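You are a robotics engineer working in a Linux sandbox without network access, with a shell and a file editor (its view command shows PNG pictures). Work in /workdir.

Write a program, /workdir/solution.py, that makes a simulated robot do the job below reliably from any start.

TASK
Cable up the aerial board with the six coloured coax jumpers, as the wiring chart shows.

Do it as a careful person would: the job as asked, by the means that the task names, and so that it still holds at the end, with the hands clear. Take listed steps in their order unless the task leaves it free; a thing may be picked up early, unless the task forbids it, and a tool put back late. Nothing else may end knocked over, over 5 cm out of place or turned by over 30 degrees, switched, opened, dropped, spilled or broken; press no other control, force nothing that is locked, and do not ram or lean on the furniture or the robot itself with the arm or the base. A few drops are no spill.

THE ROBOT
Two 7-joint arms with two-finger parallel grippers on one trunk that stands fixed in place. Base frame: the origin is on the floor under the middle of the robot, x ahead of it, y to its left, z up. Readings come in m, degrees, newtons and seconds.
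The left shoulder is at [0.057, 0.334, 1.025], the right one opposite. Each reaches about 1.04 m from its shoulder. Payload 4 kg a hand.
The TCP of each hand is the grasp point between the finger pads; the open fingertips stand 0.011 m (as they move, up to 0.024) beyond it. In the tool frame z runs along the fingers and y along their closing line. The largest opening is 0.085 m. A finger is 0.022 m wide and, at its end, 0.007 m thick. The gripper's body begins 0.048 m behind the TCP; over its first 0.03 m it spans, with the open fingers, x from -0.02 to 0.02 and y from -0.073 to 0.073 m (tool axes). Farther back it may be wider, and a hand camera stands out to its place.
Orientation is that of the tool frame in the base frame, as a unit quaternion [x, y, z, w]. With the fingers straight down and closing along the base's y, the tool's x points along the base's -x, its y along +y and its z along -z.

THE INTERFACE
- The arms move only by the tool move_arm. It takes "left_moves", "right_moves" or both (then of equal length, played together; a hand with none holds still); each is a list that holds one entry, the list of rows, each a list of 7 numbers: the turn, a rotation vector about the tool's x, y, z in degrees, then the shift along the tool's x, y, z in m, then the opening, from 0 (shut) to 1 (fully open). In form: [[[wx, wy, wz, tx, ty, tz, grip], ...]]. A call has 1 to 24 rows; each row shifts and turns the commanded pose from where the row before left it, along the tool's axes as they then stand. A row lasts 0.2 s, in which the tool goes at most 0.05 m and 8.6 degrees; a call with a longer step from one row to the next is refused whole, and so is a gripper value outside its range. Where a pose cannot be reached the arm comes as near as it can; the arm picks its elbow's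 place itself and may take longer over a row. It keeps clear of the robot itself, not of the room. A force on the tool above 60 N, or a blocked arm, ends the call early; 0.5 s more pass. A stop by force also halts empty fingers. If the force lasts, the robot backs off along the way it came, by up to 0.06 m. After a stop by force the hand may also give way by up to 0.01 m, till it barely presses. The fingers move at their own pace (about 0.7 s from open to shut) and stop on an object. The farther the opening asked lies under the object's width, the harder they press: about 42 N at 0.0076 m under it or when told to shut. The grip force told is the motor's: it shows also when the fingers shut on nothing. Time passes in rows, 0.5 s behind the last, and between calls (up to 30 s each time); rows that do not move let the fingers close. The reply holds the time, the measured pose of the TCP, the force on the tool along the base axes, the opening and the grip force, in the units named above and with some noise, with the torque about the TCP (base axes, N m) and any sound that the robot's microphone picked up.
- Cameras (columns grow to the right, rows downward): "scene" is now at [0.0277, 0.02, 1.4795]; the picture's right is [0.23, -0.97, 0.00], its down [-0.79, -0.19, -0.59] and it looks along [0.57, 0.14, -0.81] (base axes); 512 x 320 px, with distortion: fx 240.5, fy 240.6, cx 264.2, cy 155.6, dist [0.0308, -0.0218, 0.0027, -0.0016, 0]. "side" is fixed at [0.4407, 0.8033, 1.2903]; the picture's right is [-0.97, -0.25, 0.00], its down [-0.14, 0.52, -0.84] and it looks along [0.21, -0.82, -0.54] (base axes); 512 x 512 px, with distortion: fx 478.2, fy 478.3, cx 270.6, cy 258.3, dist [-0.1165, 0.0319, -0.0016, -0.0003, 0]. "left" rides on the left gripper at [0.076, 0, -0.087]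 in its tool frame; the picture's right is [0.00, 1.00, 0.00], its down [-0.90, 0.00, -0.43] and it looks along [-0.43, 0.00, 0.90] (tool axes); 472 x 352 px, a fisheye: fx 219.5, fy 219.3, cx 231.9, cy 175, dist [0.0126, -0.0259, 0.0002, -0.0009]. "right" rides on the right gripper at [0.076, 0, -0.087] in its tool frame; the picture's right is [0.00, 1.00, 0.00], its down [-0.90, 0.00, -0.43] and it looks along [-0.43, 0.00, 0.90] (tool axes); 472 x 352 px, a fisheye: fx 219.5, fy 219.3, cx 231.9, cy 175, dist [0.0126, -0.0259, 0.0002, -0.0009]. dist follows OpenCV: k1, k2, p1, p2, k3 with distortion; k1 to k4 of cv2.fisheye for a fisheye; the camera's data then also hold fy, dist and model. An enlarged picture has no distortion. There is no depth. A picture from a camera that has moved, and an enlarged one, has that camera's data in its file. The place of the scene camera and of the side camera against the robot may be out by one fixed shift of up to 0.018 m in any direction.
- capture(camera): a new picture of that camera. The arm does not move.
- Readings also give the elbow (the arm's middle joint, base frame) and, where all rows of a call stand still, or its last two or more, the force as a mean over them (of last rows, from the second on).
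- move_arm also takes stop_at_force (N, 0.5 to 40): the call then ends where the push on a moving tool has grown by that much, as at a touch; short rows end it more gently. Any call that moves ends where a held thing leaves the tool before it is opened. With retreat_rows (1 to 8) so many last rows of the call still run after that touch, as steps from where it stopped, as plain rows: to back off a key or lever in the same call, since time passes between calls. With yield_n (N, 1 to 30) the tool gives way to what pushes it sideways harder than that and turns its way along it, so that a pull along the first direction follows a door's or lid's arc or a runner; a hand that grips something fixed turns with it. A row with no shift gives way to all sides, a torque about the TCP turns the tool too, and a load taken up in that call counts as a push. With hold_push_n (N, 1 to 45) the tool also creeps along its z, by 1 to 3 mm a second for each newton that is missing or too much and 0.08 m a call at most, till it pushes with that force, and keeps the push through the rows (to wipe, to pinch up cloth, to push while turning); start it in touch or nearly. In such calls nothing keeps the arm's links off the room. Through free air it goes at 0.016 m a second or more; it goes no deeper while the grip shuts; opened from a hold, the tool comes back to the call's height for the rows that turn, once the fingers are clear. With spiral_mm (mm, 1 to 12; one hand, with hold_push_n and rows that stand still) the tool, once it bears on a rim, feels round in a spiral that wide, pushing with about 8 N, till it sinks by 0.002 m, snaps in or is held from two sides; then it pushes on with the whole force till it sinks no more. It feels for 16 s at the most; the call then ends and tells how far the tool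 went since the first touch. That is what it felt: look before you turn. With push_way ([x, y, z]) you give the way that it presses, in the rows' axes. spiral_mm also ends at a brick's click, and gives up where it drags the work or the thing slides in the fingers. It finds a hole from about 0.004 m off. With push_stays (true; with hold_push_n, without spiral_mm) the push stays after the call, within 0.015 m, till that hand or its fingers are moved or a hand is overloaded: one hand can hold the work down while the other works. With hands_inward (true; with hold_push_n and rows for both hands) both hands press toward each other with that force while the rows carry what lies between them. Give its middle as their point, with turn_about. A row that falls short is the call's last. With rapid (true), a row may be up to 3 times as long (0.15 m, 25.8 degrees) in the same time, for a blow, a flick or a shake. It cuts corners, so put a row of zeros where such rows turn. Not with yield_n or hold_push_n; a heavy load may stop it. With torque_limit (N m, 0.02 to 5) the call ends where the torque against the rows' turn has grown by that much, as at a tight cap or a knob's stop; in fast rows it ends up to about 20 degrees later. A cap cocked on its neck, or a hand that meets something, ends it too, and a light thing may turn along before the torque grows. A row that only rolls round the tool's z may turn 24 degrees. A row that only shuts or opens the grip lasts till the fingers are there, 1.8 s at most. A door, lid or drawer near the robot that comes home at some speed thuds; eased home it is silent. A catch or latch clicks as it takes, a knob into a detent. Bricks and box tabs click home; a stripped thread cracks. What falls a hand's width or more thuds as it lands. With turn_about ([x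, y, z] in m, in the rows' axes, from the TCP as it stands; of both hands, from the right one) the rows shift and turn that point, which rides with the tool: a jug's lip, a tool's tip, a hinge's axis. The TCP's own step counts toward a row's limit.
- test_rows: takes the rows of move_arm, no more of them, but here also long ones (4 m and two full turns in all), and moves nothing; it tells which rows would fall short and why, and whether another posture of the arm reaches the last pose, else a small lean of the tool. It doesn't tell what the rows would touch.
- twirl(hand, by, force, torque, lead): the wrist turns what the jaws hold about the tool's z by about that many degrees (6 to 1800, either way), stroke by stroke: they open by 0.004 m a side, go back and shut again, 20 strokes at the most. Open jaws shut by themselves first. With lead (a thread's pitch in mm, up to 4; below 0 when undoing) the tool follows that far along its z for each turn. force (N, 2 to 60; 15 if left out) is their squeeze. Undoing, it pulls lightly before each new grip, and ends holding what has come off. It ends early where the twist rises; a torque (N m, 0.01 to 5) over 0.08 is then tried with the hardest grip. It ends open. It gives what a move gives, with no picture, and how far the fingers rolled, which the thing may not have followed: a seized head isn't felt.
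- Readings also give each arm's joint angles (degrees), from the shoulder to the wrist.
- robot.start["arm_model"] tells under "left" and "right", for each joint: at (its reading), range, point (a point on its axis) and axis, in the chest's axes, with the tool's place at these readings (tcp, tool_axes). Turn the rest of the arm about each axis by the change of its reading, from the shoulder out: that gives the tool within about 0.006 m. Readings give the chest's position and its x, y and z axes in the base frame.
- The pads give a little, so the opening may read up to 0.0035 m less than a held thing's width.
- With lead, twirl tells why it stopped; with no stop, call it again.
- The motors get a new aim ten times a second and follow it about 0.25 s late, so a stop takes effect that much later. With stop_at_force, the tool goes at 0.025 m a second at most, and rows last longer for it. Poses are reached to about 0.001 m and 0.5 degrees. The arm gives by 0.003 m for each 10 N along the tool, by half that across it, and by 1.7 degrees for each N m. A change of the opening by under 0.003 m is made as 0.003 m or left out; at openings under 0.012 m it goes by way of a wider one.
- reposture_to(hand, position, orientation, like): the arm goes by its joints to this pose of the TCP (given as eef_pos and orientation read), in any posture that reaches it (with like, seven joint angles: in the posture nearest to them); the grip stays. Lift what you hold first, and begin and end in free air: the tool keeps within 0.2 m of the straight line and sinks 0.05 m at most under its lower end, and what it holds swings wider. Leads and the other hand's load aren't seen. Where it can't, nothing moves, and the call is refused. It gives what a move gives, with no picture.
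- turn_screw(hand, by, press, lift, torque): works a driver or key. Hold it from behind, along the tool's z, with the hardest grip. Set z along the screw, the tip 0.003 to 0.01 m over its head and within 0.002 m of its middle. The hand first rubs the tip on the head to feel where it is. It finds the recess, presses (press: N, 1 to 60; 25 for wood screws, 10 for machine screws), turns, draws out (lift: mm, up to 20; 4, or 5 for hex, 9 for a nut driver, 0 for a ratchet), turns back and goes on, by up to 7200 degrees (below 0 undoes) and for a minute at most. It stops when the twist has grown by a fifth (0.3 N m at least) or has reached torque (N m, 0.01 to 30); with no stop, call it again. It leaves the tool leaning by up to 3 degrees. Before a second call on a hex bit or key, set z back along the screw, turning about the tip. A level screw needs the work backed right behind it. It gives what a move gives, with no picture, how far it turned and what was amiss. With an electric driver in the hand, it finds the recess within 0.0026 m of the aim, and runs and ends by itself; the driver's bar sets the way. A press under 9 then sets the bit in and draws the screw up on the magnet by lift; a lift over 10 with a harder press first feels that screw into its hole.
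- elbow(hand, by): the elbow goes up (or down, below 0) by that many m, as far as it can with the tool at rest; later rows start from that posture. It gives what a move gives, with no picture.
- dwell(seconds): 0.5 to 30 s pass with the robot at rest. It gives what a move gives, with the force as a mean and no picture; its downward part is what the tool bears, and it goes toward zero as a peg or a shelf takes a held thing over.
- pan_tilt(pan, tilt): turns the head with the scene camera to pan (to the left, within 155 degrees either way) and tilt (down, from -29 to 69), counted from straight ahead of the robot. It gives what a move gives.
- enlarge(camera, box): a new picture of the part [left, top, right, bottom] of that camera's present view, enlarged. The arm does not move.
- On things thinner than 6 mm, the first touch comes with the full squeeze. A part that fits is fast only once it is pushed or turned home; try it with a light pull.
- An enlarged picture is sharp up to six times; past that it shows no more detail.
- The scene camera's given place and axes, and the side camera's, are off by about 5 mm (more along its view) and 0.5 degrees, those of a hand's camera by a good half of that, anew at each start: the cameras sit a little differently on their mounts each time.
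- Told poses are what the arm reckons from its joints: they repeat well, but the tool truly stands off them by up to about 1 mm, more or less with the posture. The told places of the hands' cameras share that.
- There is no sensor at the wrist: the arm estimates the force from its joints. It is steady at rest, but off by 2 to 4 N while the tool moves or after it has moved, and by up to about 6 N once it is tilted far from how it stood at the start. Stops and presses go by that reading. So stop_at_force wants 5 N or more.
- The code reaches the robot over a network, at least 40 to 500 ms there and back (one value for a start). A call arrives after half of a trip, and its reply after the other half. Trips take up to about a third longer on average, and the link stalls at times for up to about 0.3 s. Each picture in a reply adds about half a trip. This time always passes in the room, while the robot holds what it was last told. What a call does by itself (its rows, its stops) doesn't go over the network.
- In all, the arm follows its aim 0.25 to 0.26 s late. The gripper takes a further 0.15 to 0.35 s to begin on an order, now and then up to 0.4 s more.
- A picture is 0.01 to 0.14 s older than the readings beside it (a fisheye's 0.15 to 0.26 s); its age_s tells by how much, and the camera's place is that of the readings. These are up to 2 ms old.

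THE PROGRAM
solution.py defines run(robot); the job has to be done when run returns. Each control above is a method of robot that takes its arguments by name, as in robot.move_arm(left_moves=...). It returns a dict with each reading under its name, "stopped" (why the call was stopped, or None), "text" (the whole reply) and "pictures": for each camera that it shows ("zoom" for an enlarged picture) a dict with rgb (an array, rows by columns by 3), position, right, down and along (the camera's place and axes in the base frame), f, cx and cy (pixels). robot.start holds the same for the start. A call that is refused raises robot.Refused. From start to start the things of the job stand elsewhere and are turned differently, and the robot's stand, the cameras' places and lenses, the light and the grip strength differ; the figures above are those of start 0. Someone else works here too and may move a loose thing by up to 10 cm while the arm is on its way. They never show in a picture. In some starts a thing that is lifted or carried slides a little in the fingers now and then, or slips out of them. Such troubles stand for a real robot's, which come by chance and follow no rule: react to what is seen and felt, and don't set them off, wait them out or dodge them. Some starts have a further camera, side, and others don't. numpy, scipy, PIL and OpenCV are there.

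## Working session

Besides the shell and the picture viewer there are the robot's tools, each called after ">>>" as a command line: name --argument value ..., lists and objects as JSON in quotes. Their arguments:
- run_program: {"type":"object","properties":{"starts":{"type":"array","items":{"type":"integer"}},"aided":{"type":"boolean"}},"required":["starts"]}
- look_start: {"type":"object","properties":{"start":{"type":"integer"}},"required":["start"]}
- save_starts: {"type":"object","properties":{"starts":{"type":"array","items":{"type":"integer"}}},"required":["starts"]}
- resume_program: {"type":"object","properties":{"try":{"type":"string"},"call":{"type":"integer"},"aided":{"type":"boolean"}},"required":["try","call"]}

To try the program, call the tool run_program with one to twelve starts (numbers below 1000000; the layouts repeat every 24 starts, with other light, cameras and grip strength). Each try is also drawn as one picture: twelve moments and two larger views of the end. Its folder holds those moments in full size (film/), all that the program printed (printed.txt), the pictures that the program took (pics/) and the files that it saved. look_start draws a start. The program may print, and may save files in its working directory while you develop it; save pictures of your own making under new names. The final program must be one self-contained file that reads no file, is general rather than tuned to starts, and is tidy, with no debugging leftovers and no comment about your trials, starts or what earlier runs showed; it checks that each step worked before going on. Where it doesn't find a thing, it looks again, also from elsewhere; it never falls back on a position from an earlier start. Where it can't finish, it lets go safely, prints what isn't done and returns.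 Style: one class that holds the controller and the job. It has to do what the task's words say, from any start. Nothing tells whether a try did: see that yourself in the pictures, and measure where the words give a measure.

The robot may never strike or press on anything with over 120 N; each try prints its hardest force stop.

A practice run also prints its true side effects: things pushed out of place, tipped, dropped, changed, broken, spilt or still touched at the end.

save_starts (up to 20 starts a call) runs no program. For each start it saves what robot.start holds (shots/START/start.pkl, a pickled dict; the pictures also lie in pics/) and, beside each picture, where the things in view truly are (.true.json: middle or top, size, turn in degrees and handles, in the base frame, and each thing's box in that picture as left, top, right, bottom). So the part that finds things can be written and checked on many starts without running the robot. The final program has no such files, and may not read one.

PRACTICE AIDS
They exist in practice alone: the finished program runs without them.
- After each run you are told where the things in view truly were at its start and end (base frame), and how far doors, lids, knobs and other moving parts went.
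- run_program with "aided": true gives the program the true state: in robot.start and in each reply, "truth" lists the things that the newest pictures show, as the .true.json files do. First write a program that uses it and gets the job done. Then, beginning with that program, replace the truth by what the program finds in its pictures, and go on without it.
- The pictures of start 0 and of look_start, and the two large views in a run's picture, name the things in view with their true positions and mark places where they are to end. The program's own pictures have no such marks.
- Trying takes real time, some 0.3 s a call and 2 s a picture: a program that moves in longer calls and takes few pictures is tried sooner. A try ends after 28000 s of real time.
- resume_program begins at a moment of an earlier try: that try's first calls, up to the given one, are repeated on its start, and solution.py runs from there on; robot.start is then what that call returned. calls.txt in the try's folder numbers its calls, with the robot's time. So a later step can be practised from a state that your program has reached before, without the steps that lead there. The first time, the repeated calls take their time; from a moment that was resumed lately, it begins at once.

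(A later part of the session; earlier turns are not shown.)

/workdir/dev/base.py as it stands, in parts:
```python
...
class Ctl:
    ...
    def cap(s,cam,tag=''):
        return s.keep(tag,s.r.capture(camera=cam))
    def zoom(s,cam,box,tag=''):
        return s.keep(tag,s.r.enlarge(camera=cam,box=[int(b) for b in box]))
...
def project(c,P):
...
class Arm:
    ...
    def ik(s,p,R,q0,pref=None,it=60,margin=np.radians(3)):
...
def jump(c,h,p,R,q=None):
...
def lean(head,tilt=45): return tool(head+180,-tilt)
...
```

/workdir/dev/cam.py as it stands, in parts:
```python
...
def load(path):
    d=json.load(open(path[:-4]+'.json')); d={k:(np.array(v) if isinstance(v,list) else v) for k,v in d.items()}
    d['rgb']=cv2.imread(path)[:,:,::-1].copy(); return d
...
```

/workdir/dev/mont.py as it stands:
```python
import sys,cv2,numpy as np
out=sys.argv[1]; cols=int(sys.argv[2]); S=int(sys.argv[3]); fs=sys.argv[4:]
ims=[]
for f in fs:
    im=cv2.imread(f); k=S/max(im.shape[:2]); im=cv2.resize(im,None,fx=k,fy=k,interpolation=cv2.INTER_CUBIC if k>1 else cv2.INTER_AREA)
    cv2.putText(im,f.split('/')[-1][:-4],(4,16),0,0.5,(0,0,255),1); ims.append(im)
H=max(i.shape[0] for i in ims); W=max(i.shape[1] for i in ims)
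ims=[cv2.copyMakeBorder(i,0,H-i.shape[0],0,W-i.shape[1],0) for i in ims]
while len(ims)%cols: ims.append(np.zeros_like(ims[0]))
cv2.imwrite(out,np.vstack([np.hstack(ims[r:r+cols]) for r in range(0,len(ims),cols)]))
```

View /workdir/v/m.png

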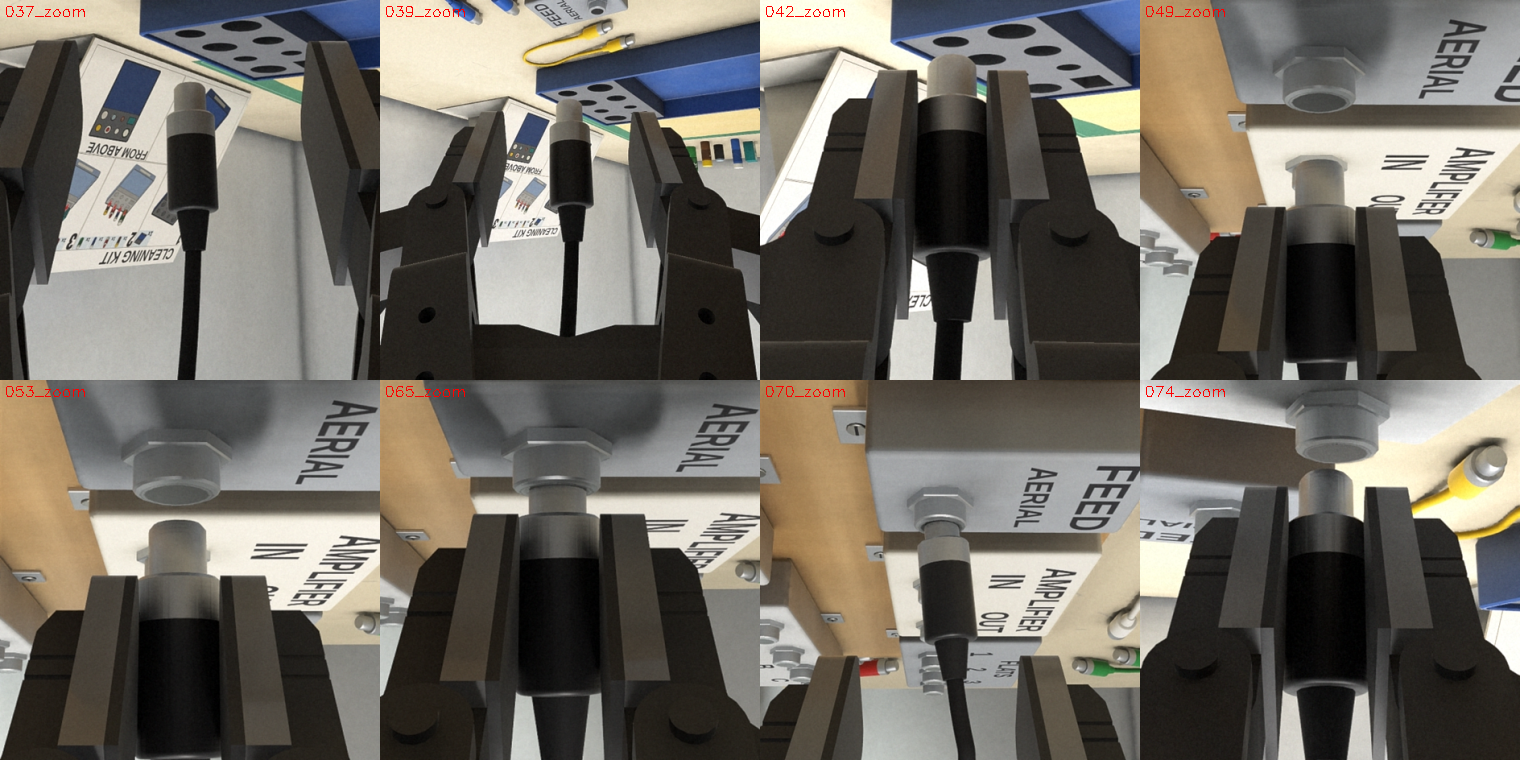

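```bash
cd /workdir && python -c "
import pickle,numpy as np
for i in range(24):
    s=pickle.load(open(f'shots/{i}/start.pkl','rb'))
    print(i,s['left_eef_pos'],s['right_eef_pos'],s['head pan, tilt'],list(s['pictures']),np.round(s['pictures']['scene']['position'],3), np.round(s['left_joint angles'])[[0,6]],np.round(s['right_joint angles'])[[0,6]])
print(s.keys()); print(s['arm_model']); print(s['text'][-600:])
"; cat runs/009_start0/calls.txt | head -60
```

```text
0 [0.458, 0.2916, 1.0886] [0.4477, -0.603, 1.0726] [13.4, 53.8] ['scene', 'right', 'left', 'side'] [0.028 0.02  1.48 ] [-33. 159.] [ -21. -137.]
1 [0.5069, 0.1934, 1.0282] [0.5102, -0.1862, 1.0196] [-2.5, 50.4] ['scene', 'right', 'left', 'side'] [ 0.034 -0.004  1.485] [ -8. 148.] [-10. 144.]
2 [0.4196, 0.1872, 1.0735] [0.4276, -0.1693, 1.0891] [11.1, 47.1] ['scene', 'right', 'left', 'side'] [0.036 0.018 1.49 ] [-25. 138.] [-10. 144.]
3 [0.5144, 0.1759, 1.0025] [0.4848, -0.246, 1.0538] [-8.9, 54.1] ['scene', 'right', 'left', 'side'] [ 0.029 -0.013  1.479] [-11. 139.] [-27. 146.]
4 [0.5019, 0.2083, 1.0331] [0.4414, -0.1286, 1.0492] [-1.4, 48.5] ['scene', 'right', 'left', 'side'] [ 0.037 -0.002  1.488] [ -9. 151.] [  1. 140.]
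5 [0.4745, 0.2644, 1.0353] [0.5328, -0.1049, 1.0252] [-0.1, 50.1] ['scene', 'right', 'left', 'side'] [ 0.035 -0.     1.485] [139. 126.] [  8. 142.]
6 [0.5091, 0.19, 1.0058] [0.4352, -0.1484, 1.0727] [-4.3, 51.2] ['scene', 'right', 'left', 'side'] [ 0.033 -0.007  1.484] [-13. 141.] [ -4. 142.]
7 [0.4665, 0.2789, 1.0937] [0.5293, -0.1223, 1.0177] [7.0, 52.2] ['scene', 'right', 'left', 'side'] [0.032 0.011 1.482] [-13. 166.] [  4. 141.]
8 [0.5427, 0.3139, 0.9923] [0.3282, -0.5535, 1.0724] [-1.2, 36.8] ['scene', 'right', 'left', 'side'] [ 0.048 -0.002  1.508] [-33. 149.] [ -29. -139.]
9 [0.5333, 0.3073, 1.0104] [0.4939, -0.2271, 1.0554] [0.7, 49.9] ['scene', 'right', 'left', 'side'] [3.500e-02 1.000e-03 1.486e+00] [-34. 147.] [-24. 142.]
10 [0.5071, 0.3687, 1.0349] [0.4347, -0.1489, 1.0715] [16.4, 47.9] ['scene', 'right', 'left', 'side'] [0.034 0.026 1.489] [  36. -148.] [ -4. 142.]
11 [0.4848, 0.2449, 1.0578] [0.5142, -0.1761, 1.014] [-0.6, 49.1] ['scene', 'right', 'left', 'side'] [ 3.600e-02 -1.000e-03  1.487e+00] [ -6. 162.] [ -7. 144.]
12 [0.4865, 0.2424, 1.0545] [0.4966, -0.2208, 1.0165] [-1.2, 51.1] ['scene', 'right', 'left', 'side'] [ 0.034 -0.002  1.484] [ -4. 162.] [-23. 140.]
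13 [0.4337, 0.1544, 1.086] [0.4967, -0.221, 1.0477] [-3.1, 50.2] ['scene', 'right', 'left', 'side'] [ 0.034 -0.005  1.485] [  1. 146.] [-23. 141.]
14 [0.4913, 0.2338, 1.0383] [0.4823, -0.2501, 1.0743] [7.1, 47.4] ['scene', 'right', 'left', 'side'] [0.037 0.012 1.49 ] [-10. 156.] [-30. 144.]
15 [0.4709, 0.2715, 1.0088] [0.4288, -0.166, 1.0784] [3.5, 49.9] ['scene', 'right', 'left', 'side'] [0.035 0.006 1.486] [-23. 156.] [-11. 142.]
16 [0.4665, 0.2787, 1.0753] [0.5235, -0.1437, 1.0177] [-5.5, 50.8] ['scene', 'right', 'left', 'side'] [ 0.033 -0.009  1.484] [-36. 150.] [  0. 143.]
17 [0.4814, 0.252, 1.0542] [0.4338, -0.1524, 1.0732] [5.9, 51.0] ['scene', 'right', 'left', 'side'] [0.033 0.009 1.484] [ -8. 162.] [ -6. 142.]
18 [0.4984, 0.2148, 1.0177] [0.52, -0.1574, 1.0373] [3.3, 48.8] ['scene', 'right', 'left', 'side'] [0.036 0.005 1.487] [-12. 150.] [ -3. 144.]
19 [0.5034, 0.2037, 1.005] [0.5217, -0.1497, 1.0338] [-2.4, 49.6] ['scene', 'right', 'left', 'side'] [ 0.035 -0.004  1.486] [-11. 147.] [ -2. 143.]
20 [0.435, 0.1499, 1.0682] [0.4885, -0.2382, 1.0131] [-4.4, 51.1] ['scene', 'right', 'left', 'side'] [ 0.033 -0.007  1.484] [ -9. 139.] [-27. 141.]
21 [0.4971, 0.3594, 1.0585] [0.4539, -0.0757, 1.0976] [11.1, 52.1] ['scene', 'right', 'left', 'side'] [0.031 0.017 1.482] [  38. -153.] [ 22. 142.]
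22 [0.4729, 0.2677, 1.0422] [0.4549, -0.0709, 1.0636] [5.0, 47.7] ['scene', 'right', 'left', 'side'] [0.037 0.008 1.489] [-17. 161.] [ 23. 141.]
23 [0.537, 0.2634, 0.994] [0.4985, -0.2154, 1.0449] [3.1, 50.2] ['scene', 'right', 'left', 'side'] [0.034 0.005 1.485] [-20. 152.] [-22. 140.]
dict_keys(['stopped', 'text', 'clock', 'left_eef_pos', 'left_orientation', 'left_force', 'left_wrist_torque', 'left_finger_gap', 'left_gripper_force', 'left_joint angles', 'left_elbow', 'right_eef_pos', 'right_orientation', 'right_force', 'right_wrist_torque', 'right_finger_gap', 'right_gripper_force', 'right_joint angles', 'right_elbow', 'chest position', 'chest axes', 'head pan, tilt', 'pictures', 'arm_model'])
{'left': {'at': [-19.47, 33.04, -46.11, 81.62, 23.95, 75.41, 152.03], 'range': [[-175.0, 175.0], [-126.0, 126.0], [-175.0, 175.0], [2.0, 145.0], [-175.0, 175.0], [-117.0, 117.0], [-175.0, 175.0]], 'point': [[0.06, 0.33, -0.1284], [0.0582, 0.3351, 0.0], [0.1642, 0.3793, 0.1764], [0.2702, 0.4121, 0.3552], [0.4462, 0.312, 0.3053], [0.5366, 0.2637, 0.2786], [0.5366, 0.2635, 0.1111]], 'axis': [[0.0, 0.0, -1.0], [-0.3332, 0.9428, 0.0], [0.514, 0.1817, 0.8383], [0.3386, 0.855, -0.3929], [0.8546, -0.4541, -0.2518], [0.4692, 0.8831, 0.0], [0.0001, -0.0001, -1.0]], 'slides': [False, False, False, False, False, False, False], 'tcp': [0.5366, 0.2635, -0.0309], 'tool_axes': [[-1.0, 0.0002, -0.0001], [0.0002, 1.0, -0.0001], [0.0001, -0.0001, -1.0]]}, 'right': {'at': [-21.78, 32.37, -62.46, 80.25, 28.43, 84.19, 140.11], 'range': [[-175.0, 175.0], [-126.0, 126.0], [-175.0, 175.0], [2.0, 145.0], [-175.0, 175.0], [-117.0, 117.0], [-175.0, 175.0]], 'point': [[0.06, -0.33, -0.1284], [0.058, -0.335, 0.0], [0.1602, -0.3827, 0.1777], [0.2615, -0.42, 0.3584], [0.4178, -0.2831, 0.3404], [0.4988, -0.2157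, 0.3297], [0.4986, -0.2154, 0.1622]], 'axis': [[0.0, 0.0, 1.0], [0.371, 0.9286, 0.0], [-0.4972, 0.1986, -0.8446], [-0.524, 0.7072, 0.4747], [-0.7658, -0.6351, 0.1009], [-0.6383, 0.7698, 0.0012], [0.0006, -0.0011, 1.0]], 'slides': [False, False, False, False, False, False, False], 'tcp': [0.4985, -0.2152, 0.0202], 'tool_axes': [[-1.0, 0.0039, 0.0006], [0.0039, 1.0, 0.0011], [-0.0006, 0.0011, -1.0]]}}
.0, 0.0]
left_finger_gap: 0.0851
left_gripper_force: 0.1
left_joint angles: [-19.5, 33.0, -46.1, 81.6, 24.0, 75.4, 152.0]
left_elbow: [0.27, 0.4118, 1.3801]
right_eef_pos: [0.4985, -0.2154, 1.0449]
right_orientation: [0.002, 1.0, 0.001, 0.0]
right_force: [0.0, 0.0, 0.0]
right_wrist_torque: [0.0, 0.0, 0.0]
right_finger_gap: 0.0851
right_gripper_force: 0.1
right_joint angles: [-21.8, 32.4, -62.5, 80.3, 28.4, 84.2, 140.1]
right_elbow: [0.261, -0.42, 1.3831]
chest position: [-0.0001, -0.0001, 1.0248]
chest axes: [[1.0, -0.0004, 0.0], [0.0004, 1.0, 0.0], [0.0, 0.0, 1.0]]
head pan, tilt: [3.1, 50.2]
1 3.1 s move_arm
2 6.9 s move_arm
3 8.7 s move_arm
4 8.9 s capture
5 9.4 s enlarge
6 10.5 s move_arm
7 11.9 s move_arm
8 12.9 s move_arm
9 14.3 s move_arm
10 14.6 s enlarge
11 15.0 s enlarge
12 16.9 s move_arm
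13 17.1 s enlarge
14 17.6 s capture
15 21.2 s move_arm
16 21.5 s enlarge
17 21.9 s capture
18 22.5 s enlarge
19 25.2 s move_arm
20 27.0 s move_arm
21 27.3 s enlarge
22 28.8 s dwell
23 29.9 s move_arm
24 33.7 s dwell
25 34.0 s enlarge
26 38.5 s reposture_to
27 40.8 s move_arm
28 41.0 s capture
29 41.5 s enlarge
30 43.5 s move_arm
31 43.8 s enlarge
32 46.3 s move_arm
33 46.6 s enlarge
34 47.0 s enlarge
35 49.9 s move_arm
36 50.2 s enlarge
37 51.7 s move_arm
38 52.0 s capture
39 52.4 s enlarge
40 52.9 s capture
41 53.3 s enlarge
42 54.4 s move_arm
43 54.7 s enlarge
44 55.9 s move_arm
45 56.9 s move_arm
46 57.9 s move_arm
47 58.9 s move_arm
48 59.8 s move_arm
49 60.8 s move_arm
50 61.8 s move_arm
51 62.8 s move_arm
52 63.8 s move_arm
53 64.0 s enlarge
54 65.2 s move_arm
55 67.2 s move_arm
56 68.4 s move_arm
57 68.7 s enlarge
58 70.2 s move_arm
59 70.5 s enlarge
60 71.8 s move_arm
```

```bash
cd /workdir && cp dev/base.py solution.py && cat >> solution.py <<'EOF'
def run(robot):
    c=Ctl(robot)
    for h,s in (('left',1),('right',-1)):
        q0=np.radians([0,40,0,90,-30,60,-65.])
        c.arms={k:Arm(c.r.start,k) for k in ('left','right')}
        p=np.array([0.46,0.42*s,1.10]); R=lean(-90*s,20)
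        q,e=c.arms[h].ik(p,R,q0,q0)
        jump(c,h,p,R,q)
    c.last=robot.pan_tilt(pan=0,tilt=47)
    cam=c.cap('scene','scene')['pictures']['scene']
    for x in (0.56,0.80):
        for y in (0.36,0.06,-0.24):
            u,v=project(cam,[x,y,0.75]); w=50
            c.zoom('scene',[u-w,v-w*0.625,u+w,v+w*0.625],'tile')
EOF
```

```text
(no output)
```

>>> run_program --starts '[0,1,2,3,4,5,6,7,8,9,10,11]'

```text
start 0: the program ran to its end; ended at 21 s after 10 calls; force stops 0; side effects: none; picture: runs/012_start0/film.png
truly, at the start (base frame, m): black coax jumper middle [0.48, 0.317, 0.742]; black coax plug middle [0.553, 0.37, 0.747], turned -70.0 degrees; black coax plug middle [0.569, 0.325, 0.747], turned -70.0 degrees; white coax jumper middle [0.807, 0.03, 0.743]; white coax plug middle [0.83, -0.056, 0.747], turned -155.0 degrees; white coax plug middle [0.782, -0.056, 0.747], turned -3.0 degrees; yellow coax jumper middle [0.795, 0.367, 0.743]; yellow coax plug middle [0.715, 0.327, 0.747], turned -81.0 degrees; yellow coax plug middle [0.706, 0.375, 0.747], turned -81.0 degrees; red coax jumper middle [0.51, -0.205, 0.743]; red coax plug middle [0.582, -0.151, 0.747], turned -68.0 degrees; red coax plug middle [0.599, -0.196, 0.747], turned -68.0 degrees; blue coax jumper middle [0.785, 0.137, 0.743]; blue coax plug middle [0.767, 0.224, 0.747], turned 1.0 degrees; blue coax plug middle [0.815, 0.221, 0.747], turned -2.0 degrees; green coax jumper middle [0.877, -0.227, 0.743]
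truly, at the end (base frame, m): black coax jumper middle [0.48, 0.317, 0.742]; black coax plug middle [0.553, 0.37, 0.747], turned -70.0 degrees; black coax plug middle [0.569, 0.325, 0.747], turned -70.0 degrees; white coax jumper middle [0.807, 0.03, 0.743]; white coax plug middle [0.83, -0.056, 0.747], turned -155.0 degrees; white coax plug middle [0.782, -0.056, 0.747], turned -3.0 degrees; yellow coax jumper middle [0.795, 0.367, 0.743]; yellow coax plug middle [0.715, 0.327, 0.747], turned -81.0 degrees; yellow coax plug middle [0.706, 0.375, 0.747], turned -81.0 degrees; red coax jumper middle [0.51, -0.205, 0.743]; red coax plug middle [0.582, -0.151, 0.747], turned -68.0 degrees; red coax plug middle [0.599, -0.196, 0.747], turned -68.0 degrees; blue coax jumper middle [0.785, 0.137, 0.743]; blue coax plug middle [0.767, 0.224, 0.747], turned 1.0 degrees; blue coax plug middle [0.815, 0.221, 0.747], turned -2.0 degrees; green coax jumper middle [0.877, -0.227, 0.743]
left jump [-19.  18.  11.  78. -21.  94. -60.] [-19.  18.  10.  78. -20.  94. -60.] err [-0.3 -0.3  0. ] [ 0.2 -0.1 -0.2] dt 11.8 None
right jump [-19.  18.  11.  78. -21.  94. -60.] [-20.  18.  10.  78. -20.  94. -61.] err [-0.1  0.3 -0.6] [-0.1 -0.   0.1] dt 4.9 None

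start 1: the program ran to its end; ended at 25 s after 10 calls; force stops 0; side effects: none; picture: runs/012_start1/film.png
truly, at the start (base frame, m): black coax jumper middle [0.514, 0.254, 0.743]; black coax plug middle [0.596, 0.289, 0.747], turned 97.0 degrees; black coax plug middle [0.603, 0.241, 0.747], turned -82.0 degrees; white coax jumper middle [0.812, -0.012, 0.745]; white coax plug middle [0.864, -0.087, 0.747], turned 18.0 degrees; white coax plug middle [0.796, -0.105, 0.747], turned 23.0 degrees; yellow coax jumper middle [0.923, 0.279, 0.743]; yellow coax plug middle [0.85, 0.228, 0.747], turned -73.0 degrees; yellow coax plug middle [0.834, 0.273, 0.747], turned -73.0 degrees; red coax jumper middle [0.472, -0.243, 0.74]; red coax plug middle [0.557, -0.267, 0.747], turned 59.0 degrees; red coax plug middle [0.532, -0.309, 0.747], turned 59.0 degrees; blue coax jumper middle [0.806, -0.007, 0.745]; blue coax plug middle [0.78, 0.08, 0.748], turned -132.0 degrees; blue coax plug middle [0.841, 0.079, 0.747], turned 173.0 degrees; green coax jumper middle [0.727, -0.324, 0.743]
truly, at the end (base frame, m): black coax jumper middle [0.514, 0.254, 0.743]; black coax plug middle [0.596, 0.289, 0.747], turned 97.0 degrees; black coax plug middle [0.603, 0.241, 0.747], turned -82.0 degrees; white coax jumper middle [0.812, -0.012, 0.745]; white coax plug middle [0.864, -0.087, 0.747], turned 18.0 degrees; white coax plug middle [0.796, -0.105, 0.747], turned 23.0 degrees; yellow coax jumper middle [0.923, 0.279, 0.743]; yellow coax plug middle [0.85, 0.228, 0.747], turned -73.0 degrees; yellow coax plug middle [0.834, 0.273, 0.747], turned -73.0 degrees; red coax jumper middle [0.472, -0.243, 0.74]; red coax plug middle [0.557, -0.267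, 0.747], turned 59.0 degrees; red coax plug middle [0.532, -0.309, 0.747], turned 59.0 degrees; blue coax jumper middle [0.806, -0.007, 0.745]; blue coax plug middle [0.78, 0.08, 0.748], turned -132.0 degrees; blue coax plug middle [0.841, 0.079, 0.747], turned 173.0 degrees; green coax jumper middle [0.727, -0.324, 0.743]
left jump [-19.  18.  11.  78. -21.  94. -60.] [-17.  18.  13.  78. -21.  94. -60.] err [0.2 0.  0.4] [-0.  -0.  -0.2] dt 11.2 None
right jump [-19.  18.  11.  78. -21.  94. -60.] [-18.  18.  12.  78. -21.  94. -60.] err [0.  0.1 0.4] [0.1 0.2 0. ] dt 11.0 None

start 2: the program ran to its end; ended at 24 s after 10 calls; force stops 0; side effects: none; picture: runs/012_start2/film.png
truly, at the start (base frame, m): black coax jumper middle [0.492, 0.266, 0.743]; black coax plug middle [0.567, 0.314, 0.747], turned -74.0 degrees; black coax plug middle [0.581, 0.269, 0.747], turned -73.0 degrees; white coax jumper middle [0.832, -0.043, 0.748]; white coax plug middle [0.875, -0.108, 0.747], turned -170.0 degrees; white coax plug middle [0.827, -0.116, 0.747], turned -171.0 degrees; yellow coax jumper middle [0.845, 0.3, 0.743]; yellow coax plug middle [0.783, 0.236, 0.747], turned -62.0 degrees; yellow coax plug middle [0.759, 0.278, 0.747], turned -62.0 degrees; red coax jumper middle [0.533, -0.289, 0.743]; red coax plug middle [0.622, -0.281, 0.747], turned -98.0 degrees; red coax plug middle [0.614, -0.328, 0.747], turned -99.0 degrees; blue coax jumper middle [0.79, -0.058, 0.744]; blue coax plug middle [0.779, 0.031, 0.747], turned -8.0 degrees; blue coax plug middle [0.827, 0.023, 0.747], turned -130.0 degrees; green coax jumper middle [0.798, -0.293, 0.743]
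truly, at the end (base frame, m): black coax jumper middle [0.492, 0.266, 0.743]; black coax plug middle [0.567, 0.314, 0.747], turned -74.0 degrees; black coax plug middle [0.581, 0.269, 0.747], turned -73.0 degrees; white coax jumper middle [0.832, -0.043, 0.748]; white coax plug middle [0.875, -0.108, 0.747], turned -170.0 degrees; white coax plug middle [0.827, -0.116, 0.747], turned -171.0 degrees; yellow coax jumper middle [0.845, 0.3, 0.743]; yellow coax plug middle [0.783, 0.236, 0.747], turned -62.0 degrees; yellow coax plug middle [0.759, 0.278, 0.747], turned -62.0 degrees; red coax jumper middle [0.533, -0.289, 0.743]; red coax plug middle [0.622, -0.281, 0.747], turned -98.0 degrees; red coax plug middle [0.614, -0.328, 0.747], turned -99.0 degrees; blue coax jumper middle [0.79, -0.058, 0.744]; blue coax plug middle [0.779, 0.031, 0.747], turned -8.0 degrees; blue coax plug middle [0.827, 0.023, 0.747], turned -130.0 degrees; green coax jumper middle [0.798, -0.293, 0.743]
left jump [-19.  18.  11.  78. -21.  94. -60.] [-19.  18.  11.  78. -21.  94. -60.] err [-0.2  0.  -0.3] [ 0.2  0.1 -0.1] dt 10.7 None
right jump [-19.  18.  11.  78. -21.  94. -60.] [-17.  18.  13.  78. -22.  94. -60.] err [ 0.3  0.6 -0.3] [ 0.1 -0.1 -0.2] dt 11.1 None

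start 3: the program ran to its end; ended at 24 s after 10 calls; force stops 0; side effects: none; picture: runs/012_start3/film.png
truly, at the start (base frame, m): black coax jumper middle [0.584, 0.187, 0.743]; black coax plug middle [0.658, 0.236, 0.747], turned -48.0 degrees; black coax plug middle [0.673, 0.191, 0.747], turned 106.0 degrees; white coax jumper middle [0.879, -0.109, 0.743]; white coax plug middle [0.858, -0.196, 0.747], turned 175.0 degrees; white coax plug middle [0.816, -0.172, 0.747], turned -32.0 degrees; yellow coax jumper middle [0.864, 0.221, 0.743]; yellow coax plug middle [0.781, 0.188, 0.747], turned -86.0 degrees; yellow coax plug middle [0.776, 0.235, 0.747], turned -86.0 degrees; red coax jumper middle [0.504, -0.288, 0.743]; red coax plug middle [0.593, -0.282, 0.747], turned 79.0 degrees; red coax plug middle [0.584, -0.329, 0.747], turned -101.0 degrees; blue coax jumper middle [0.84, -0.01, 0.743]; blue coax plug middle [0.825, 0.078, 0.747], turned -2.0 degrees; blue coax plug middle [0.873, 0.073, 0.747], turned -4.0 degrees; green coax jumper middle [0.846, -0.287, 0.743]
truly, at the end (base frame, m): black coax jumper middle [0.584, 0.187, 0.743]; black coax plug middle [0.658, 0.236, 0.747], turned -48.0 degrees; black coax plug middle [0.673, 0.191, 0.747], turned 106.0 degrees; white coax jumper middle [0.879, -0.109, 0.743]; white coax plug middle [0.858, -0.196, 0.747], turned 175.0 degrees; white coax plug middle [0.816, -0.172, 0.747], turned -32.0 degrees; yellow coax jumper middle [0.864, 0.221, 0.743]; yellow coax plug middle [0.781, 0.188, 0.747], turned -86.0 degrees; yellow coax plug middle [0.776, 0.235, 0.747], turned -86.0 degrees; red coax jumper middle [0.504, -0.288, 0.743]; red coax plug middle [0.593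, -0.282, 0.747], turned 79.0 degrees; red coax plug middle [0.584, -0.329, 0.747], turned -101.0 degrees; blue coax jumper middle [0.84, -0.01, 0.743]; blue coax plug middle [0.825, 0.078, 0.747], turned -2.0 degrees; blue coax plug middle [0.873, 0.073, 0.747], turned -4.0 degrees; green coax jumper middle [0.846, -0.287, 0.743]
left jump [-19.  18.  11.  78. -21.  94. -60.] [-19.  18.  10.  78. -21.  94. -60.] err [0.1 0.2 0.4] [ 0.1 -0.2 -0.1] dt 10.8 None
right jump [-19.  18.  11.  78. -21.  94. -60.] [-19.  18.  11.  78. -21.  94. -60.] err [ 0.4 -0.3  0.4] [ 0.1 -0.2 -0.2] dt 11.1 None

start 4: the program ran to its end; ended at 26 s after 10 calls; force stops 0; side effects: none; picture: runs/012_start4/film.png
truly, at the start (base frame, m): black coax jumper middle [0.586, 0.261, 0.743]; black coax plug middle [0.669, 0.295, 0.747], turned -76.0 degrees; black coax plug middle [0.675, 0.247, 0.747], turned 94.0 degrees; white coax jumper middle [0.807, -0.048, 0.743]; white coax plug middle [0.862, -0.119, 0.747], turned 21.0 degrees; white coax plug middle [0.817, -0.137, 0.747], turned 22.0 degrees; yellow coax jumper middle [0.837, 0.269, 0.743]; yellow coax plug middle [0.748, 0.283, 0.747], turned -117.0 degrees; yellow coax plug middle [0.769, 0.327, 0.747], turned -117.0 degrees; red coax jumper middle [0.544, -0.241, 0.743]; red coax plug middle [0.632, -0.223, 0.747], turned -92.0 degrees; red coax plug middle [0.629, -0.271, 0.747], turned -93.0 degrees; blue coax jumper middle [0.854, 0.114, 0.743]; blue coax plug middle [0.818, 0.196, 0.747], turned 12.0 degrees; blue coax plug middle [0.866, 0.203, 0.747], turned 10.0 degrees; green coax jumper middle [0.801, -0.235, 0.743]
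truly, at the end (base frame, m): black coax jumper middle [0.586, 0.261, 0.743]; black coax plug middle [0.669, 0.295, 0.747], turned -76.0 degrees; black coax plug middle [0.675, 0.247, 0.747], turned 94.0 degrees; white coax jumper middle [0.807, -0.048, 0.743]; white coax plug middle [0.862, -0.119, 0.747], turned 21.0 degrees; white coax plug middle [0.817, -0.137, 0.747], turned 22.0 degrees; yellow coax jumper middle [0.837, 0.269, 0.743]; yellow coax plug middle [0.748, 0.283, 0.747], turned -117.0 degrees; yellow coax plug middle [0.769, 0.327, 0.747], turned -117.0 degrees; red coax jumper middle [0.544, -0.241, 0.743]; red coax plug middle [0.632, -0.223, 0.747], turned -92.0 degrees; red coax plug middle [0.629, -0.271, 0.747], turned -93.0 degrees; blue coax jumper middle [0.854, 0.114, 0.743]; blue coax plug middle [0.818, 0.196, 0.747], turned 12.0 degrees; blue coax plug middle [0.866, 0.203, 0.747], turned 10.0 degrees; green coax jumper middle [0.801, -0.235, 0.743]
left jump [-19.  18.  11.  78. -21.  94. -60.] [-17.  18.  13.  78. -22.  94. -60.] err [ 0.2 -0.5  0. ] [-0.  -0.2  0. ] dt 11.4 None
right jump [-19.  18.  11.  78. -21.  94. -60.] [-17.  18.  14.  78. -22.  94. -59.] err [0.2 0.  0.2] [ 0.2 -0.   0.2] dt 11.0 None

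start 5: the program ran to its end; ended at 25 s after 10 calls; force stops 0; side effects: none; picture: runs/012_start5/film.png
truly, at the start (base frame, m): black coax jumper middle [0.584, 0.357, 0.743]; black coax plug middle [0.672, 0.365, 0.747], turned -77.0 degrees; black coax plug middle [0.664, 0.318, 0.747], turned 77.0 degrees; white coax jumper middle [0.841, 0.095, 0.743]; white coax plug middle [0.869, 0.011, 0.747], turned 92.0 degrees; white coax plug middle [0.821, 0.008, 0.747], turned 2.0 degrees; yellow coax jumper middle [0.848, 0.33, 0.743]; yellow coax plug middle [0.768, 0.289, 0.747], turned -81.0 degrees; yellow coax plug middle [0.759, 0.336, 0.747], turned -80.0 degrees; red coax jumper middle [0.58, -0.193, 0.743]; red coax plug middle [0.669, -0.187, 0.747], turned -100.0 degrees; red coax plug middle [0.659, -0.234, 0.747], turned -101.0 degrees; blue coax jumper middle [0.854, 0.101, 0.744]; blue coax plug middle [0.803, 0.174, 0.747], turned -78.0 degrees; blue coax plug middle [0.848, 0.19, 0.747], turned -161.0 degrees; green coax jumper middle [0.886, -0.197, 0.743]
truly, at the end (base frame, m): black coax jumper middle [0.584, 0.357, 0.743]; black coax plug middle [0.672, 0.365, 0.747], turned -77.0 degrees; black coax plug middle [0.664, 0.318, 0.747], turned 77.0 degrees; white coax jumper middle [0.841, 0.095, 0.743]; white coax plug middle [0.869, 0.011, 0.747], turned 92.0 degrees; white coax plug middle [0.821, 0.008, 0.747], turned 2.0 degrees; yellow coax jumper middle [0.848, 0.33, 0.743]; yellow coax plug middle [0.768, 0.289, 0.747], turned -81.0 degrees; yellow coax plug middle [0.759, 0.336, 0.747], turned -80.0 degrees; red coax jumper middle [0.58, -0.193, 0.743]; red coax plug middle [0.669, -0.187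, 0.747], turned -100.0 degrees; red coax plug middle [0.659, -0.234, 0.747], turned -101.0 degrees; blue coax jumper middle [0.854, 0.101, 0.744]; blue coax plug middle [0.803, 0.174, 0.747], turned -78.0 degrees; blue coax plug middle [0.848, 0.19, 0.747], turned -161.0 degrees; green coax jumper middle [0.886, -0.197, 0.743]
left jump [-19.  18.  11.  78. -21.  94. -60.] [-17.  18.  14.  78. -22.  94. -59.] err [ 0.1  0.1 -0.2] [-0.2  0.   0.2] dt 10.2 None
right jump [-19.  18.  11.  78. -21.  94. -60.] [-17.  18.  13.  78. -22.  94. -59.] err [-0.3  0.4 -0.4] [ 0.  -0.2  0.1] dt 11.0 None

start 6: the program ran to its end; ended at 24 s after 10 calls; force stops 0; side effects: none; picture: runs/012_start6/film.png
truly, at the start (base frame, m): black coax jumper middle [0.496, 0.251, 0.743]; black coax plug middle [0.572, 0.297, 0.747], turned 107.0 degrees; black coax plug middle [0.585, 0.251, 0.747], turned -74.0 degrees; white coax jumper middle [0.85, 0.001, 0.743]; white coax plug middle [0.84, -0.088, 0.747], turned 164.0 degrees; white coax plug middle [0.795, -0.07, 0.747], turned -24.0 degrees; yellow coax jumper middle [0.816, 0.28, 0.743]; yellow coax plug middle [0.738, 0.237, 0.747], turned -79.0 degrees; yellow coax plug middle [0.727, 0.283, 0.747], turned -79.0 degrees; red coax jumper middle [0.572, -0.228, 0.743]; red coax plug middle [0.659, -0.21, 0.747], turned -92.0 degrees; red coax plug middle [0.656, -0.258, 0.747], turned -93.0 degrees; blue coax jumper middle [0.852, 0.108, 0.743]; blue coax plug middle [0.788, 0.166, 0.747], turned 29.0 degrees; blue coax plug middle [0.825, 0.197, 0.747], turned 32.0 degrees; green coax jumper middle [0.851, -0.248, 0.743]
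truly, at the end (base frame, m): black coax jumper middle [0.496, 0.251, 0.743]; black coax plug middle [0.572, 0.297, 0.747], turned 107.0 degrees; black coax plug middle [0.585, 0.251, 0.747], turned -74.0 degrees; white coax jumper middle [0.85, 0.001, 0.743]; white coax plug middle [0.84, -0.088, 0.747], turned 164.0 degrees; white coax plug middle [0.795, -0.07, 0.747], turned -24.0 degrees; yellow coax jumper middle [0.816, 0.28, 0.743]; yellow coax plug middle [0.738, 0.237, 0.747], turned -79.0 degrees; yellow coax plug middle [0.727, 0.283, 0.747], turned -79.0 degrees; red coax jumper middle [0.572, -0.228, 0.743]; red coax plug middle [0.659, -0.21, 0.747], turned -92.0 degrees; red coax plug middle [0.656, -0.258, 0.747], turned -93.0 degrees; blue coax jumper middle [0.852, 0.108, 0.743]; blue coax plug middle [0.788, 0.166, 0.747], turned 29.0 degrees; blue coax plug middle [0.825, 0.197, 0.747], turned 32.0 degrees; green coax jumper middle [0.851, -0.248, 0.743]
left jump [-19.  18.  11.  78. -21.  94. -60.] [-19.  18.  10.  78. -20.  94. -61.] err [0.3 0.  0.2] [ 0.2 -0.3 -0. ] dt 10.8 None
right jump [-19.  18.  11.  78. -21.  94. -60.] [-18.  18.  12.  78. -21.  94. -60.] err [-0.5  0.6 -0.1] [-0.  -0.1 -0.1] dt 11.0 None

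start 7: the program ran to its end; ended at 30 s after 10 calls; force stops 0; side effects: none; picture: runs/012_start7/film.png
truly, at the start (base frame, m): black coax jumper middle [0.561, 0.344, 0.743]; black coax plug middle [0.649, 0.36, 0.747], turned -72.0 degrees; black coax plug middle [0.644, 0.312, 0.747], turned 82.0 degrees; white coax jumper middle [0.82, -0.02, 0.743]; white coax plug middle [0.851, -0.103, 0.747], turned -152.0 degrees; white coax plug middle [0.803, -0.108, 0.747], turned 3.0 degrees; yellow coax jumper middle [0.835, 0.354, 0.743]; yellow coax plug middle [0.757, 0.311, 0.747], turned -79.0 degrees; yellow coax plug middle [0.746, 0.357, 0.747], turned -79.0 degrees; red coax jumper middle [0.481, -0.204, 0.742]; red coax plug middle [0.568, -0.183, 0.747], turned 91.0 degrees; red coax plug middle [0.566, -0.231, 0.747], turned -92.0 degrees; blue coax jumper middle [0.872, 0.094, 0.743]; blue coax plug middle [0.825, 0.171, 0.747], turned 20.0 degrees; blue coax plug middle [0.872, 0.183, 0.747], turned 17.0 degrees; green coax jumper middle [0.841, -0.259, 0.743]
truly, at the end (base frame, m): black coax jumper middle [0.561, 0.344, 0.743]; black coax plug middle [0.649, 0.36, 0.747], turned -72.0 degrees; black coax plug middle [0.644, 0.312, 0.747], turned 82.0 degrees; white coax jumper middle [0.82, -0.02, 0.743]; white coax plug middle [0.851, -0.103, 0.747], turned -152.0 degrees; white coax plug middle [0.803, -0.108, 0.747], turned 3.0 degrees; yellow coax jumper middle [0.835, 0.354, 0.743]; yellow coax plug middle [0.757, 0.311, 0.747], turned -79.0 degrees; yellow coax plug middle [0.746, 0.357, 0.747], turned -79.0 degrees; red coax jumper middle [0.481, -0.204, 0.742]; red coax plug middle [0.568, -0.183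, 0.747], turned 91.0 degrees; red coax plug middle [0.566, -0.231, 0.747], turned -92.0 degrees; blue coax jumper middle [0.872, 0.094, 0.743]; blue coax plug middle [0.825, 0.171, 0.747], turned 20.0 degrees; blue coax plug middle [0.872, 0.183, 0.747], turned 17.0 degrees; green coax jumper middle [0.841, -0.259, 0.743]
left jump [-19.  18.  11.  78. -21.  94. -60.] [-17.  18.  13.  78. -21.  94. -60.] err [-0.2 -0.5 -0.2] [-0.  0.  0.] dt 12.3 None
right jump [-19.  18.  11.  78. -21.  94. -60.] [-18.  18.  12.  78. -21.  94. -60.] err [0.1 0.2 0.2] [-0.  -0.1  0.1] dt 11.3 None

start 8: the program ran to its end; ended at 18 s after 10 calls; force stops 0; side effects: none; picture: runs/012_start8/film.png
truly, at the start (base frame, m): black coax jumper middle [0.597, 0.279, 0.743]; black coax plug middle [0.682, 0.307, 0.747], turned -64.0 degrees; black coax plug middle [0.684, 0.259, 0.747], turned 90.0 degrees; white coax jumper middle [0.839, -0.008, 0.745]; white coax plug middle [0.87, -0.093, 0.747], turned -173.0 degrees; white coax plug middle [0.824, -0.094, 0.747], turned -175.0 degrees; yellow coax jumper middle [0.861, 0.293, 0.743]; yellow coax plug middle [0.789, 0.24, 0.747], turned -71.0 degrees; yellow coax plug middle [0.772, 0.285, 0.747], turned -71.0 degrees; red coax jumper middle [0.569, -0.253, 0.743]; red coax plug middle [0.656, -0.233, 0.747], turned -91.0 degrees; red coax plug middle [0.654, -0.281, 0.747], turned -92.0 degrees; blue coax jumper middle [0.841, 0.042, 0.745]; blue coax plug middle [0.791, 0.118, 0.747], turned 17.0 degrees; blue coax plug middle [0.849, 0.132, 0.747], turned 10.0 degrees; green coax jumper middle [0.914, -0.244, 0.743]
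truly, at the end (base frame, m): black coax jumper middle [0.597, 0.279, 0.743]; black coax plug middle [0.682, 0.307, 0.747], turned -64.0 degrees; black coax plug middle [0.684, 0.259, 0.747], turned 90.0 degrees; white coax jumper middle [0.839, -0.008, 0.745]; white coax plug middle [0.87, -0.093, 0.747], turned -173.0 degrees; white coax plug middle [0.824, -0.094, 0.747], turned -175.0 degrees; yellow coax jumper middle [0.861, 0.293, 0.743]; yellow coax plug middle [0.789, 0.24, 0.747], turned -71.0 degrees; yellow coax plug middle [0.772, 0.285, 0.747], turned -71.0 degrees; red coax jumper middle [0.569, -0.253, 0.743]; red coax plug middle [0.656, -0.233, 0.747], turned -91.0 degrees; red coax plug middle [0.654, -0.281, 0.747], turned -92.0 degrees; blue coax jumper middle [0.841, 0.042, 0.745]; blue coax plug middle [0.791, 0.118, 0.747], turned 17.0 degrees; blue coax plug middle [0.849, 0.132, 0.747], turned 10.0 degrees; green coax jumper middle [0.914, -0.244, 0.743]
left jump [-19.  18.  11.  78. -21.  94. -60.] [-19.  18.  11.  78. -21.  94. -60.] err [-0.1  0.1  0.1] [ 0.1 -0.   0. ] dt 11.2 None
right jump [-19.  18.  11.  78. -21.  94. -60.] [-20.  19.   9.  78. -20.  94. -61.] err [0.5 0.  0. ] [ 0.1  0.3 -0. ] dt 4.7 None

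start 9: the program ran to its end; ended at 25 s after 10 calls; force stops 0; side effects: none; picture: runs/012_start9/film.png
truly, at the start (base frame, m): black coax jumper middle [0.589, 0.213, 0.743]; black coax plug middle [0.66, 0.267, 0.747], turned -45.0 degrees; black coax plug middle [0.678, 0.222, 0.747], turned 109.0 degrees; white coax jumper middle [0.808, -0.078, 0.743]; white coax plug middle [0.846, -0.159, 0.747], turned -147.0 degrees; white coax plug middle [0.798, -0.167, 0.747], turned 7.0 degrees; yellow coax jumper middle [0.825, 0.264, 0.743]; yellow coax plug middle [0.741, 0.234, 0.747], turned -89.0 degrees; yellow coax plug middle [0.738, 0.282, 0.747], turned -89.0 degrees; red coax jumper middle [0.557, -0.295, 0.743]; red coax plug middle [0.645, -0.28, 0.747], turned -95.0 degrees; red coax plug middle [0.641, -0.328, 0.747], turned -95.0 degrees; blue coax jumper middle [0.865, 0.091, 0.743]; blue coax plug middle [0.811, 0.161, 0.747], turned 26.0 degrees; blue coax plug middle [0.855, 0.18, 0.747], turned 23.0 degrees; green coax jumper middle [0.818, -0.309, 0.743]
truly, at the end (base frame, m): black coax jumper middle [0.589, 0.213, 0.743]; black coax plug middle [0.66, 0.267, 0.747], turned -45.0 degrees; black coax plug middle [0.678, 0.222, 0.747], turned 109.0 degrees; white coax jumper middle [0.808, -0.078, 0.743]; white coax plug middle [0.846, -0.159, 0.747], turned -147.0 degrees; white coax plug middle [0.798, -0.167, 0.747], turned 7.0 degrees; yellow coax jumper middle [0.825, 0.264, 0.743]; yellow coax plug middle [0.741, 0.234, 0.747], turned -89.0 degrees; yellow coax plug middle [0.738, 0.282, 0.747], turned -89.0 degrees; red coax jumper middle [0.557, -0.295, 0.743]; red coax plug middle [0.645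, -0.28, 0.747], turned -95.0 degrees; red coax plug middle [0.641, -0.328, 0.747], turned -95.0 degrees; blue coax jumper middle [0.865, 0.091, 0.743]; blue coax plug middle [0.811, 0.161, 0.747], turned 26.0 degrees; blue coax plug middle [0.855, 0.18, 0.747], turned 23.0 degrees; green coax jumper middle [0.818, -0.309, 0.743]
left jump [-19.  18.  11.  78. -21.  94. -60.] [-20.  18.  10.  78. -20.  94. -61.] err [ 0.   0.  -0.1] [ 0.1 -0.  -0.1] dt 11.2 None
right jump [-19.  18.  11.  78. -21.  94. -60.] [-19.  18.  10.  78. -20.  94. -61.] err [-0.1  0.5 -0.3] [-0.2  0.1  0.1] dt 10.9 None

start 10: the program ran to its end; ended at 22 s after 10 calls; force stops 0; side effects: none; picture: runs/012_start10/film.png
truly, at the start (base frame, m): black coax jumper middle [0.598, 0.364, 0.743]; black coax plug middle [0.686, 0.377, 0.747], turned -73.0 degrees; black coax plug middle [0.68, 0.329, 0.747], turned 81.0 degrees; white coax jumper middle [0.836, 0.048, 0.745]; white coax plug middle [0.84, -0.042, 0.748], turned 29.0 degrees; white coax plug middle [0.794, -0.03, 0.747], turned -12.0 degrees; yellow coax jumper middle [0.833, 0.328, 0.743]; yellow coax plug middle [0.745, 0.316, 0.747], turned -100.0 degrees; yellow coax plug middle [0.752, 0.364, 0.747], turned -100.0 degrees; red coax jumper middle [0.522, -0.209, 0.743]; red coax plug middle [0.592, -0.152, 0.747], turned -65.0 degrees; red coax plug middle [0.611, -0.196, 0.747], turned -66.0 degrees; blue coax jumper middle [0.871, 0.08, 0.745]; blue coax plug middle [0.863, 0.169, 0.748], turned -140.0 degrees; blue coax plug middle [0.909, 0.16, 0.747], turned 170.0 degrees; green coax jumper middle [0.879, -0.232, 0.743]
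truly, at the end (base frame, m): black coax jumper middle [0.598, 0.364, 0.743]; black coax plug middle [0.686, 0.377, 0.747], turned -73.0 degrees; black coax plug middle [0.68, 0.329, 0.747], turned 81.0 degrees; white coax jumper middle [0.836, 0.048, 0.745]; white coax plug middle [0.84, -0.042, 0.748], turned 29.0 degrees; white coax plug middle [0.794, -0.03, 0.747], turned -12.0 degrees; yellow coax jumper middle [0.833, 0.328, 0.743]; yellow coax plug middle [0.745, 0.316, 0.747], turned -100.0 degrees; yellow coax plug middle [0.752, 0.364, 0.747], turned -100.0 degrees; red coax jumper middle [0.522, -0.209, 0.743]; red coax plug middle [0.592, -0.152, 0.747], turned -65.0 degrees; red coax plug middle [0.611, -0.196, 0.747], turned -66.0 degrees; blue coax jumper middle [0.871, 0.08, 0.745]; blue coax plug middle [0.863, 0.169, 0.748], turned -140.0 degrees; blue coax plug middle [0.909, 0.16, 0.747], turned 170.0 degrees; green coax jumper middle [0.879, -0.232, 0.743]
left jump [-19.  18.  11.  78. -21.  94. -60.] [-18.  18.  12.  78. -21.  94. -60.] err [-0.3  0.3  0.1] [ 0.   0.1 -0. ] dt 5.3 None
right jump [-19.  18.  11.  78. -21.  94. -60.] [-17.  18.  13.  78. -22.  94. -59.] err [-0.2 -0.2  0. ] [ 0.  -0.2  0.1] dt 11.2 None

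start 11: the program ran to its end; ended at 25 s after 10 calls; force stops 0; side effects: none; picture: runs/012_start11/film.png
truly, at the start (base frame, m): black coax jumper middle [0.531, 0.256, 0.742]; black coax plug middle [0.619, 0.239, 0.747], turned 64.0 degrees; black coax plug middle [0.598, 0.196, 0.747], turned 64.0 degrees; white coax jumper middle [0.935, -0.152, 0.75]; white coax plug middle [0.921, -0.233, 0.748], turned 170.0 degrees; white coax plug middle [0.868, -0.201, 0.747], turned 116.0 degrees; yellow coax jumper middle [0.935, 0.277, 0.743]; yellow coax plug middle [0.869, 0.217, 0.747], turned -65.0 degrees; yellow coax plug middle [0.847, 0.259, 0.747], turned -65.0 degrees; red coax jumper middle [0.506, -0.298, 0.737]; red coax plug middle [0.594, -0.293, 0.747], turned 78.0 degrees; red coax plug middle [0.584, -0.34, 0.747], turned 68.0 degrees; blue coax jumper middle [0.859, -0.073, 0.743]; blue coax plug middle [0.864, 0.016, 0.747], turned 128.0 degrees; blue coax plug middle [0.903, 0.002, 0.747], turned -17.0 degrees; green coax jumper middle [0.804, -0.289, 0.743]
truly, at the end (base frame, m): black coax jumper middle [0.531, 0.256, 0.742]; black coax plug middle [0.619, 0.239, 0.747], turned 64.0 degrees; black coax plug middle [0.598, 0.196, 0.747], turned 64.0 degrees; white coax jumper middle [0.935, -0.152, 0.75]; white coax plug middle [0.921, -0.233, 0.748], turned 170.0 degrees; white coax plug middle [0.868, -0.201, 0.747], turned 116.0 degrees; yellow coax jumper middle [0.935, 0.277, 0.743]; yellow coax plug middle [0.869, 0.217, 0.747], turned -65.0 degrees; yellow coax plug middle [0.847, 0.259, 0.747], turned -65.0 degrees; red coax jumper middle [0.506, -0.298, 0.737]; red coax plug middle [0.594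, -0.293, 0.747], turned 78.0 degrees; red coax plug middle [0.584, -0.34, 0.747], turned 68.0 degrees; blue coax jumper middle [0.859, -0.073, 0.743]; blue coax plug middle [0.864, 0.016, 0.747], turned 128.0 degrees; blue coax plug middle [0.903, 0.002, 0.747], turned -17.0 degrees; green coax jumper middle [0.804, -0.289, 0.743]
left jump [-19.  18.  11.  78. -21.  94. -60.] [-17.  18.  14.  78. -22.  94. -60.] err [ 0.3 -0.3  0.3] [ 0.  -0.1 -0.1] dt 11.9 None
right jump [-19.  18.  11.  78. -21.  94. -60.] [-18.  18.  12.  78. -21.  94. -60.] err [ 0.3 -0.1 -0.5] [-0.2 -0.3  0. ] dt 11.0 None
```

```bash
cd /workdir && python dev/mont.py v/m.png 3 512 runs/012_start11/pics/00[5-9]_zoom.png runs/012_start11/pics/010_zoom.png runs/012_start1/pics/00[8-9]_zoom.png runs/012_start1/pics/004_scene.png; ls runs/012_start11/pics
```

```text
000_left.json
000_left.png
000_right.json
000_right.png
000_scene.json
000_scene.png
000_side.json
000_side.png
006_scene.json
006_scene.png
007_zoom.json
007_zoom.png
008_zoom.json
008_zoom.png
009_zoom.json
009_zoom.png
010_zoom.json
010_zoom.png
011_zoom.json
011_zoom.png
012_zoom.json
012_zoom.png
[ WARN:0@0.034] global loadsave.cpp:275 findDecoder imread_('runs/012_start1/pics/004_scene.png'): can't open/read file: check file path/integrity
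Traceback (most recent call last):
  File "/workdir/dev/mont.py", line 5, in <module>
    im=cv2.imread(f); k=S/max(im.shape[:2]); im=cv2.resize(im,None,fx=k,fy=k,interpolation=cv2.INTER_CUBIC if k>1 else cv2.INTER_AREA)
                              ^^^^^^^^
AttributeError: 'NoneType' object has no attribute 'shape'
```

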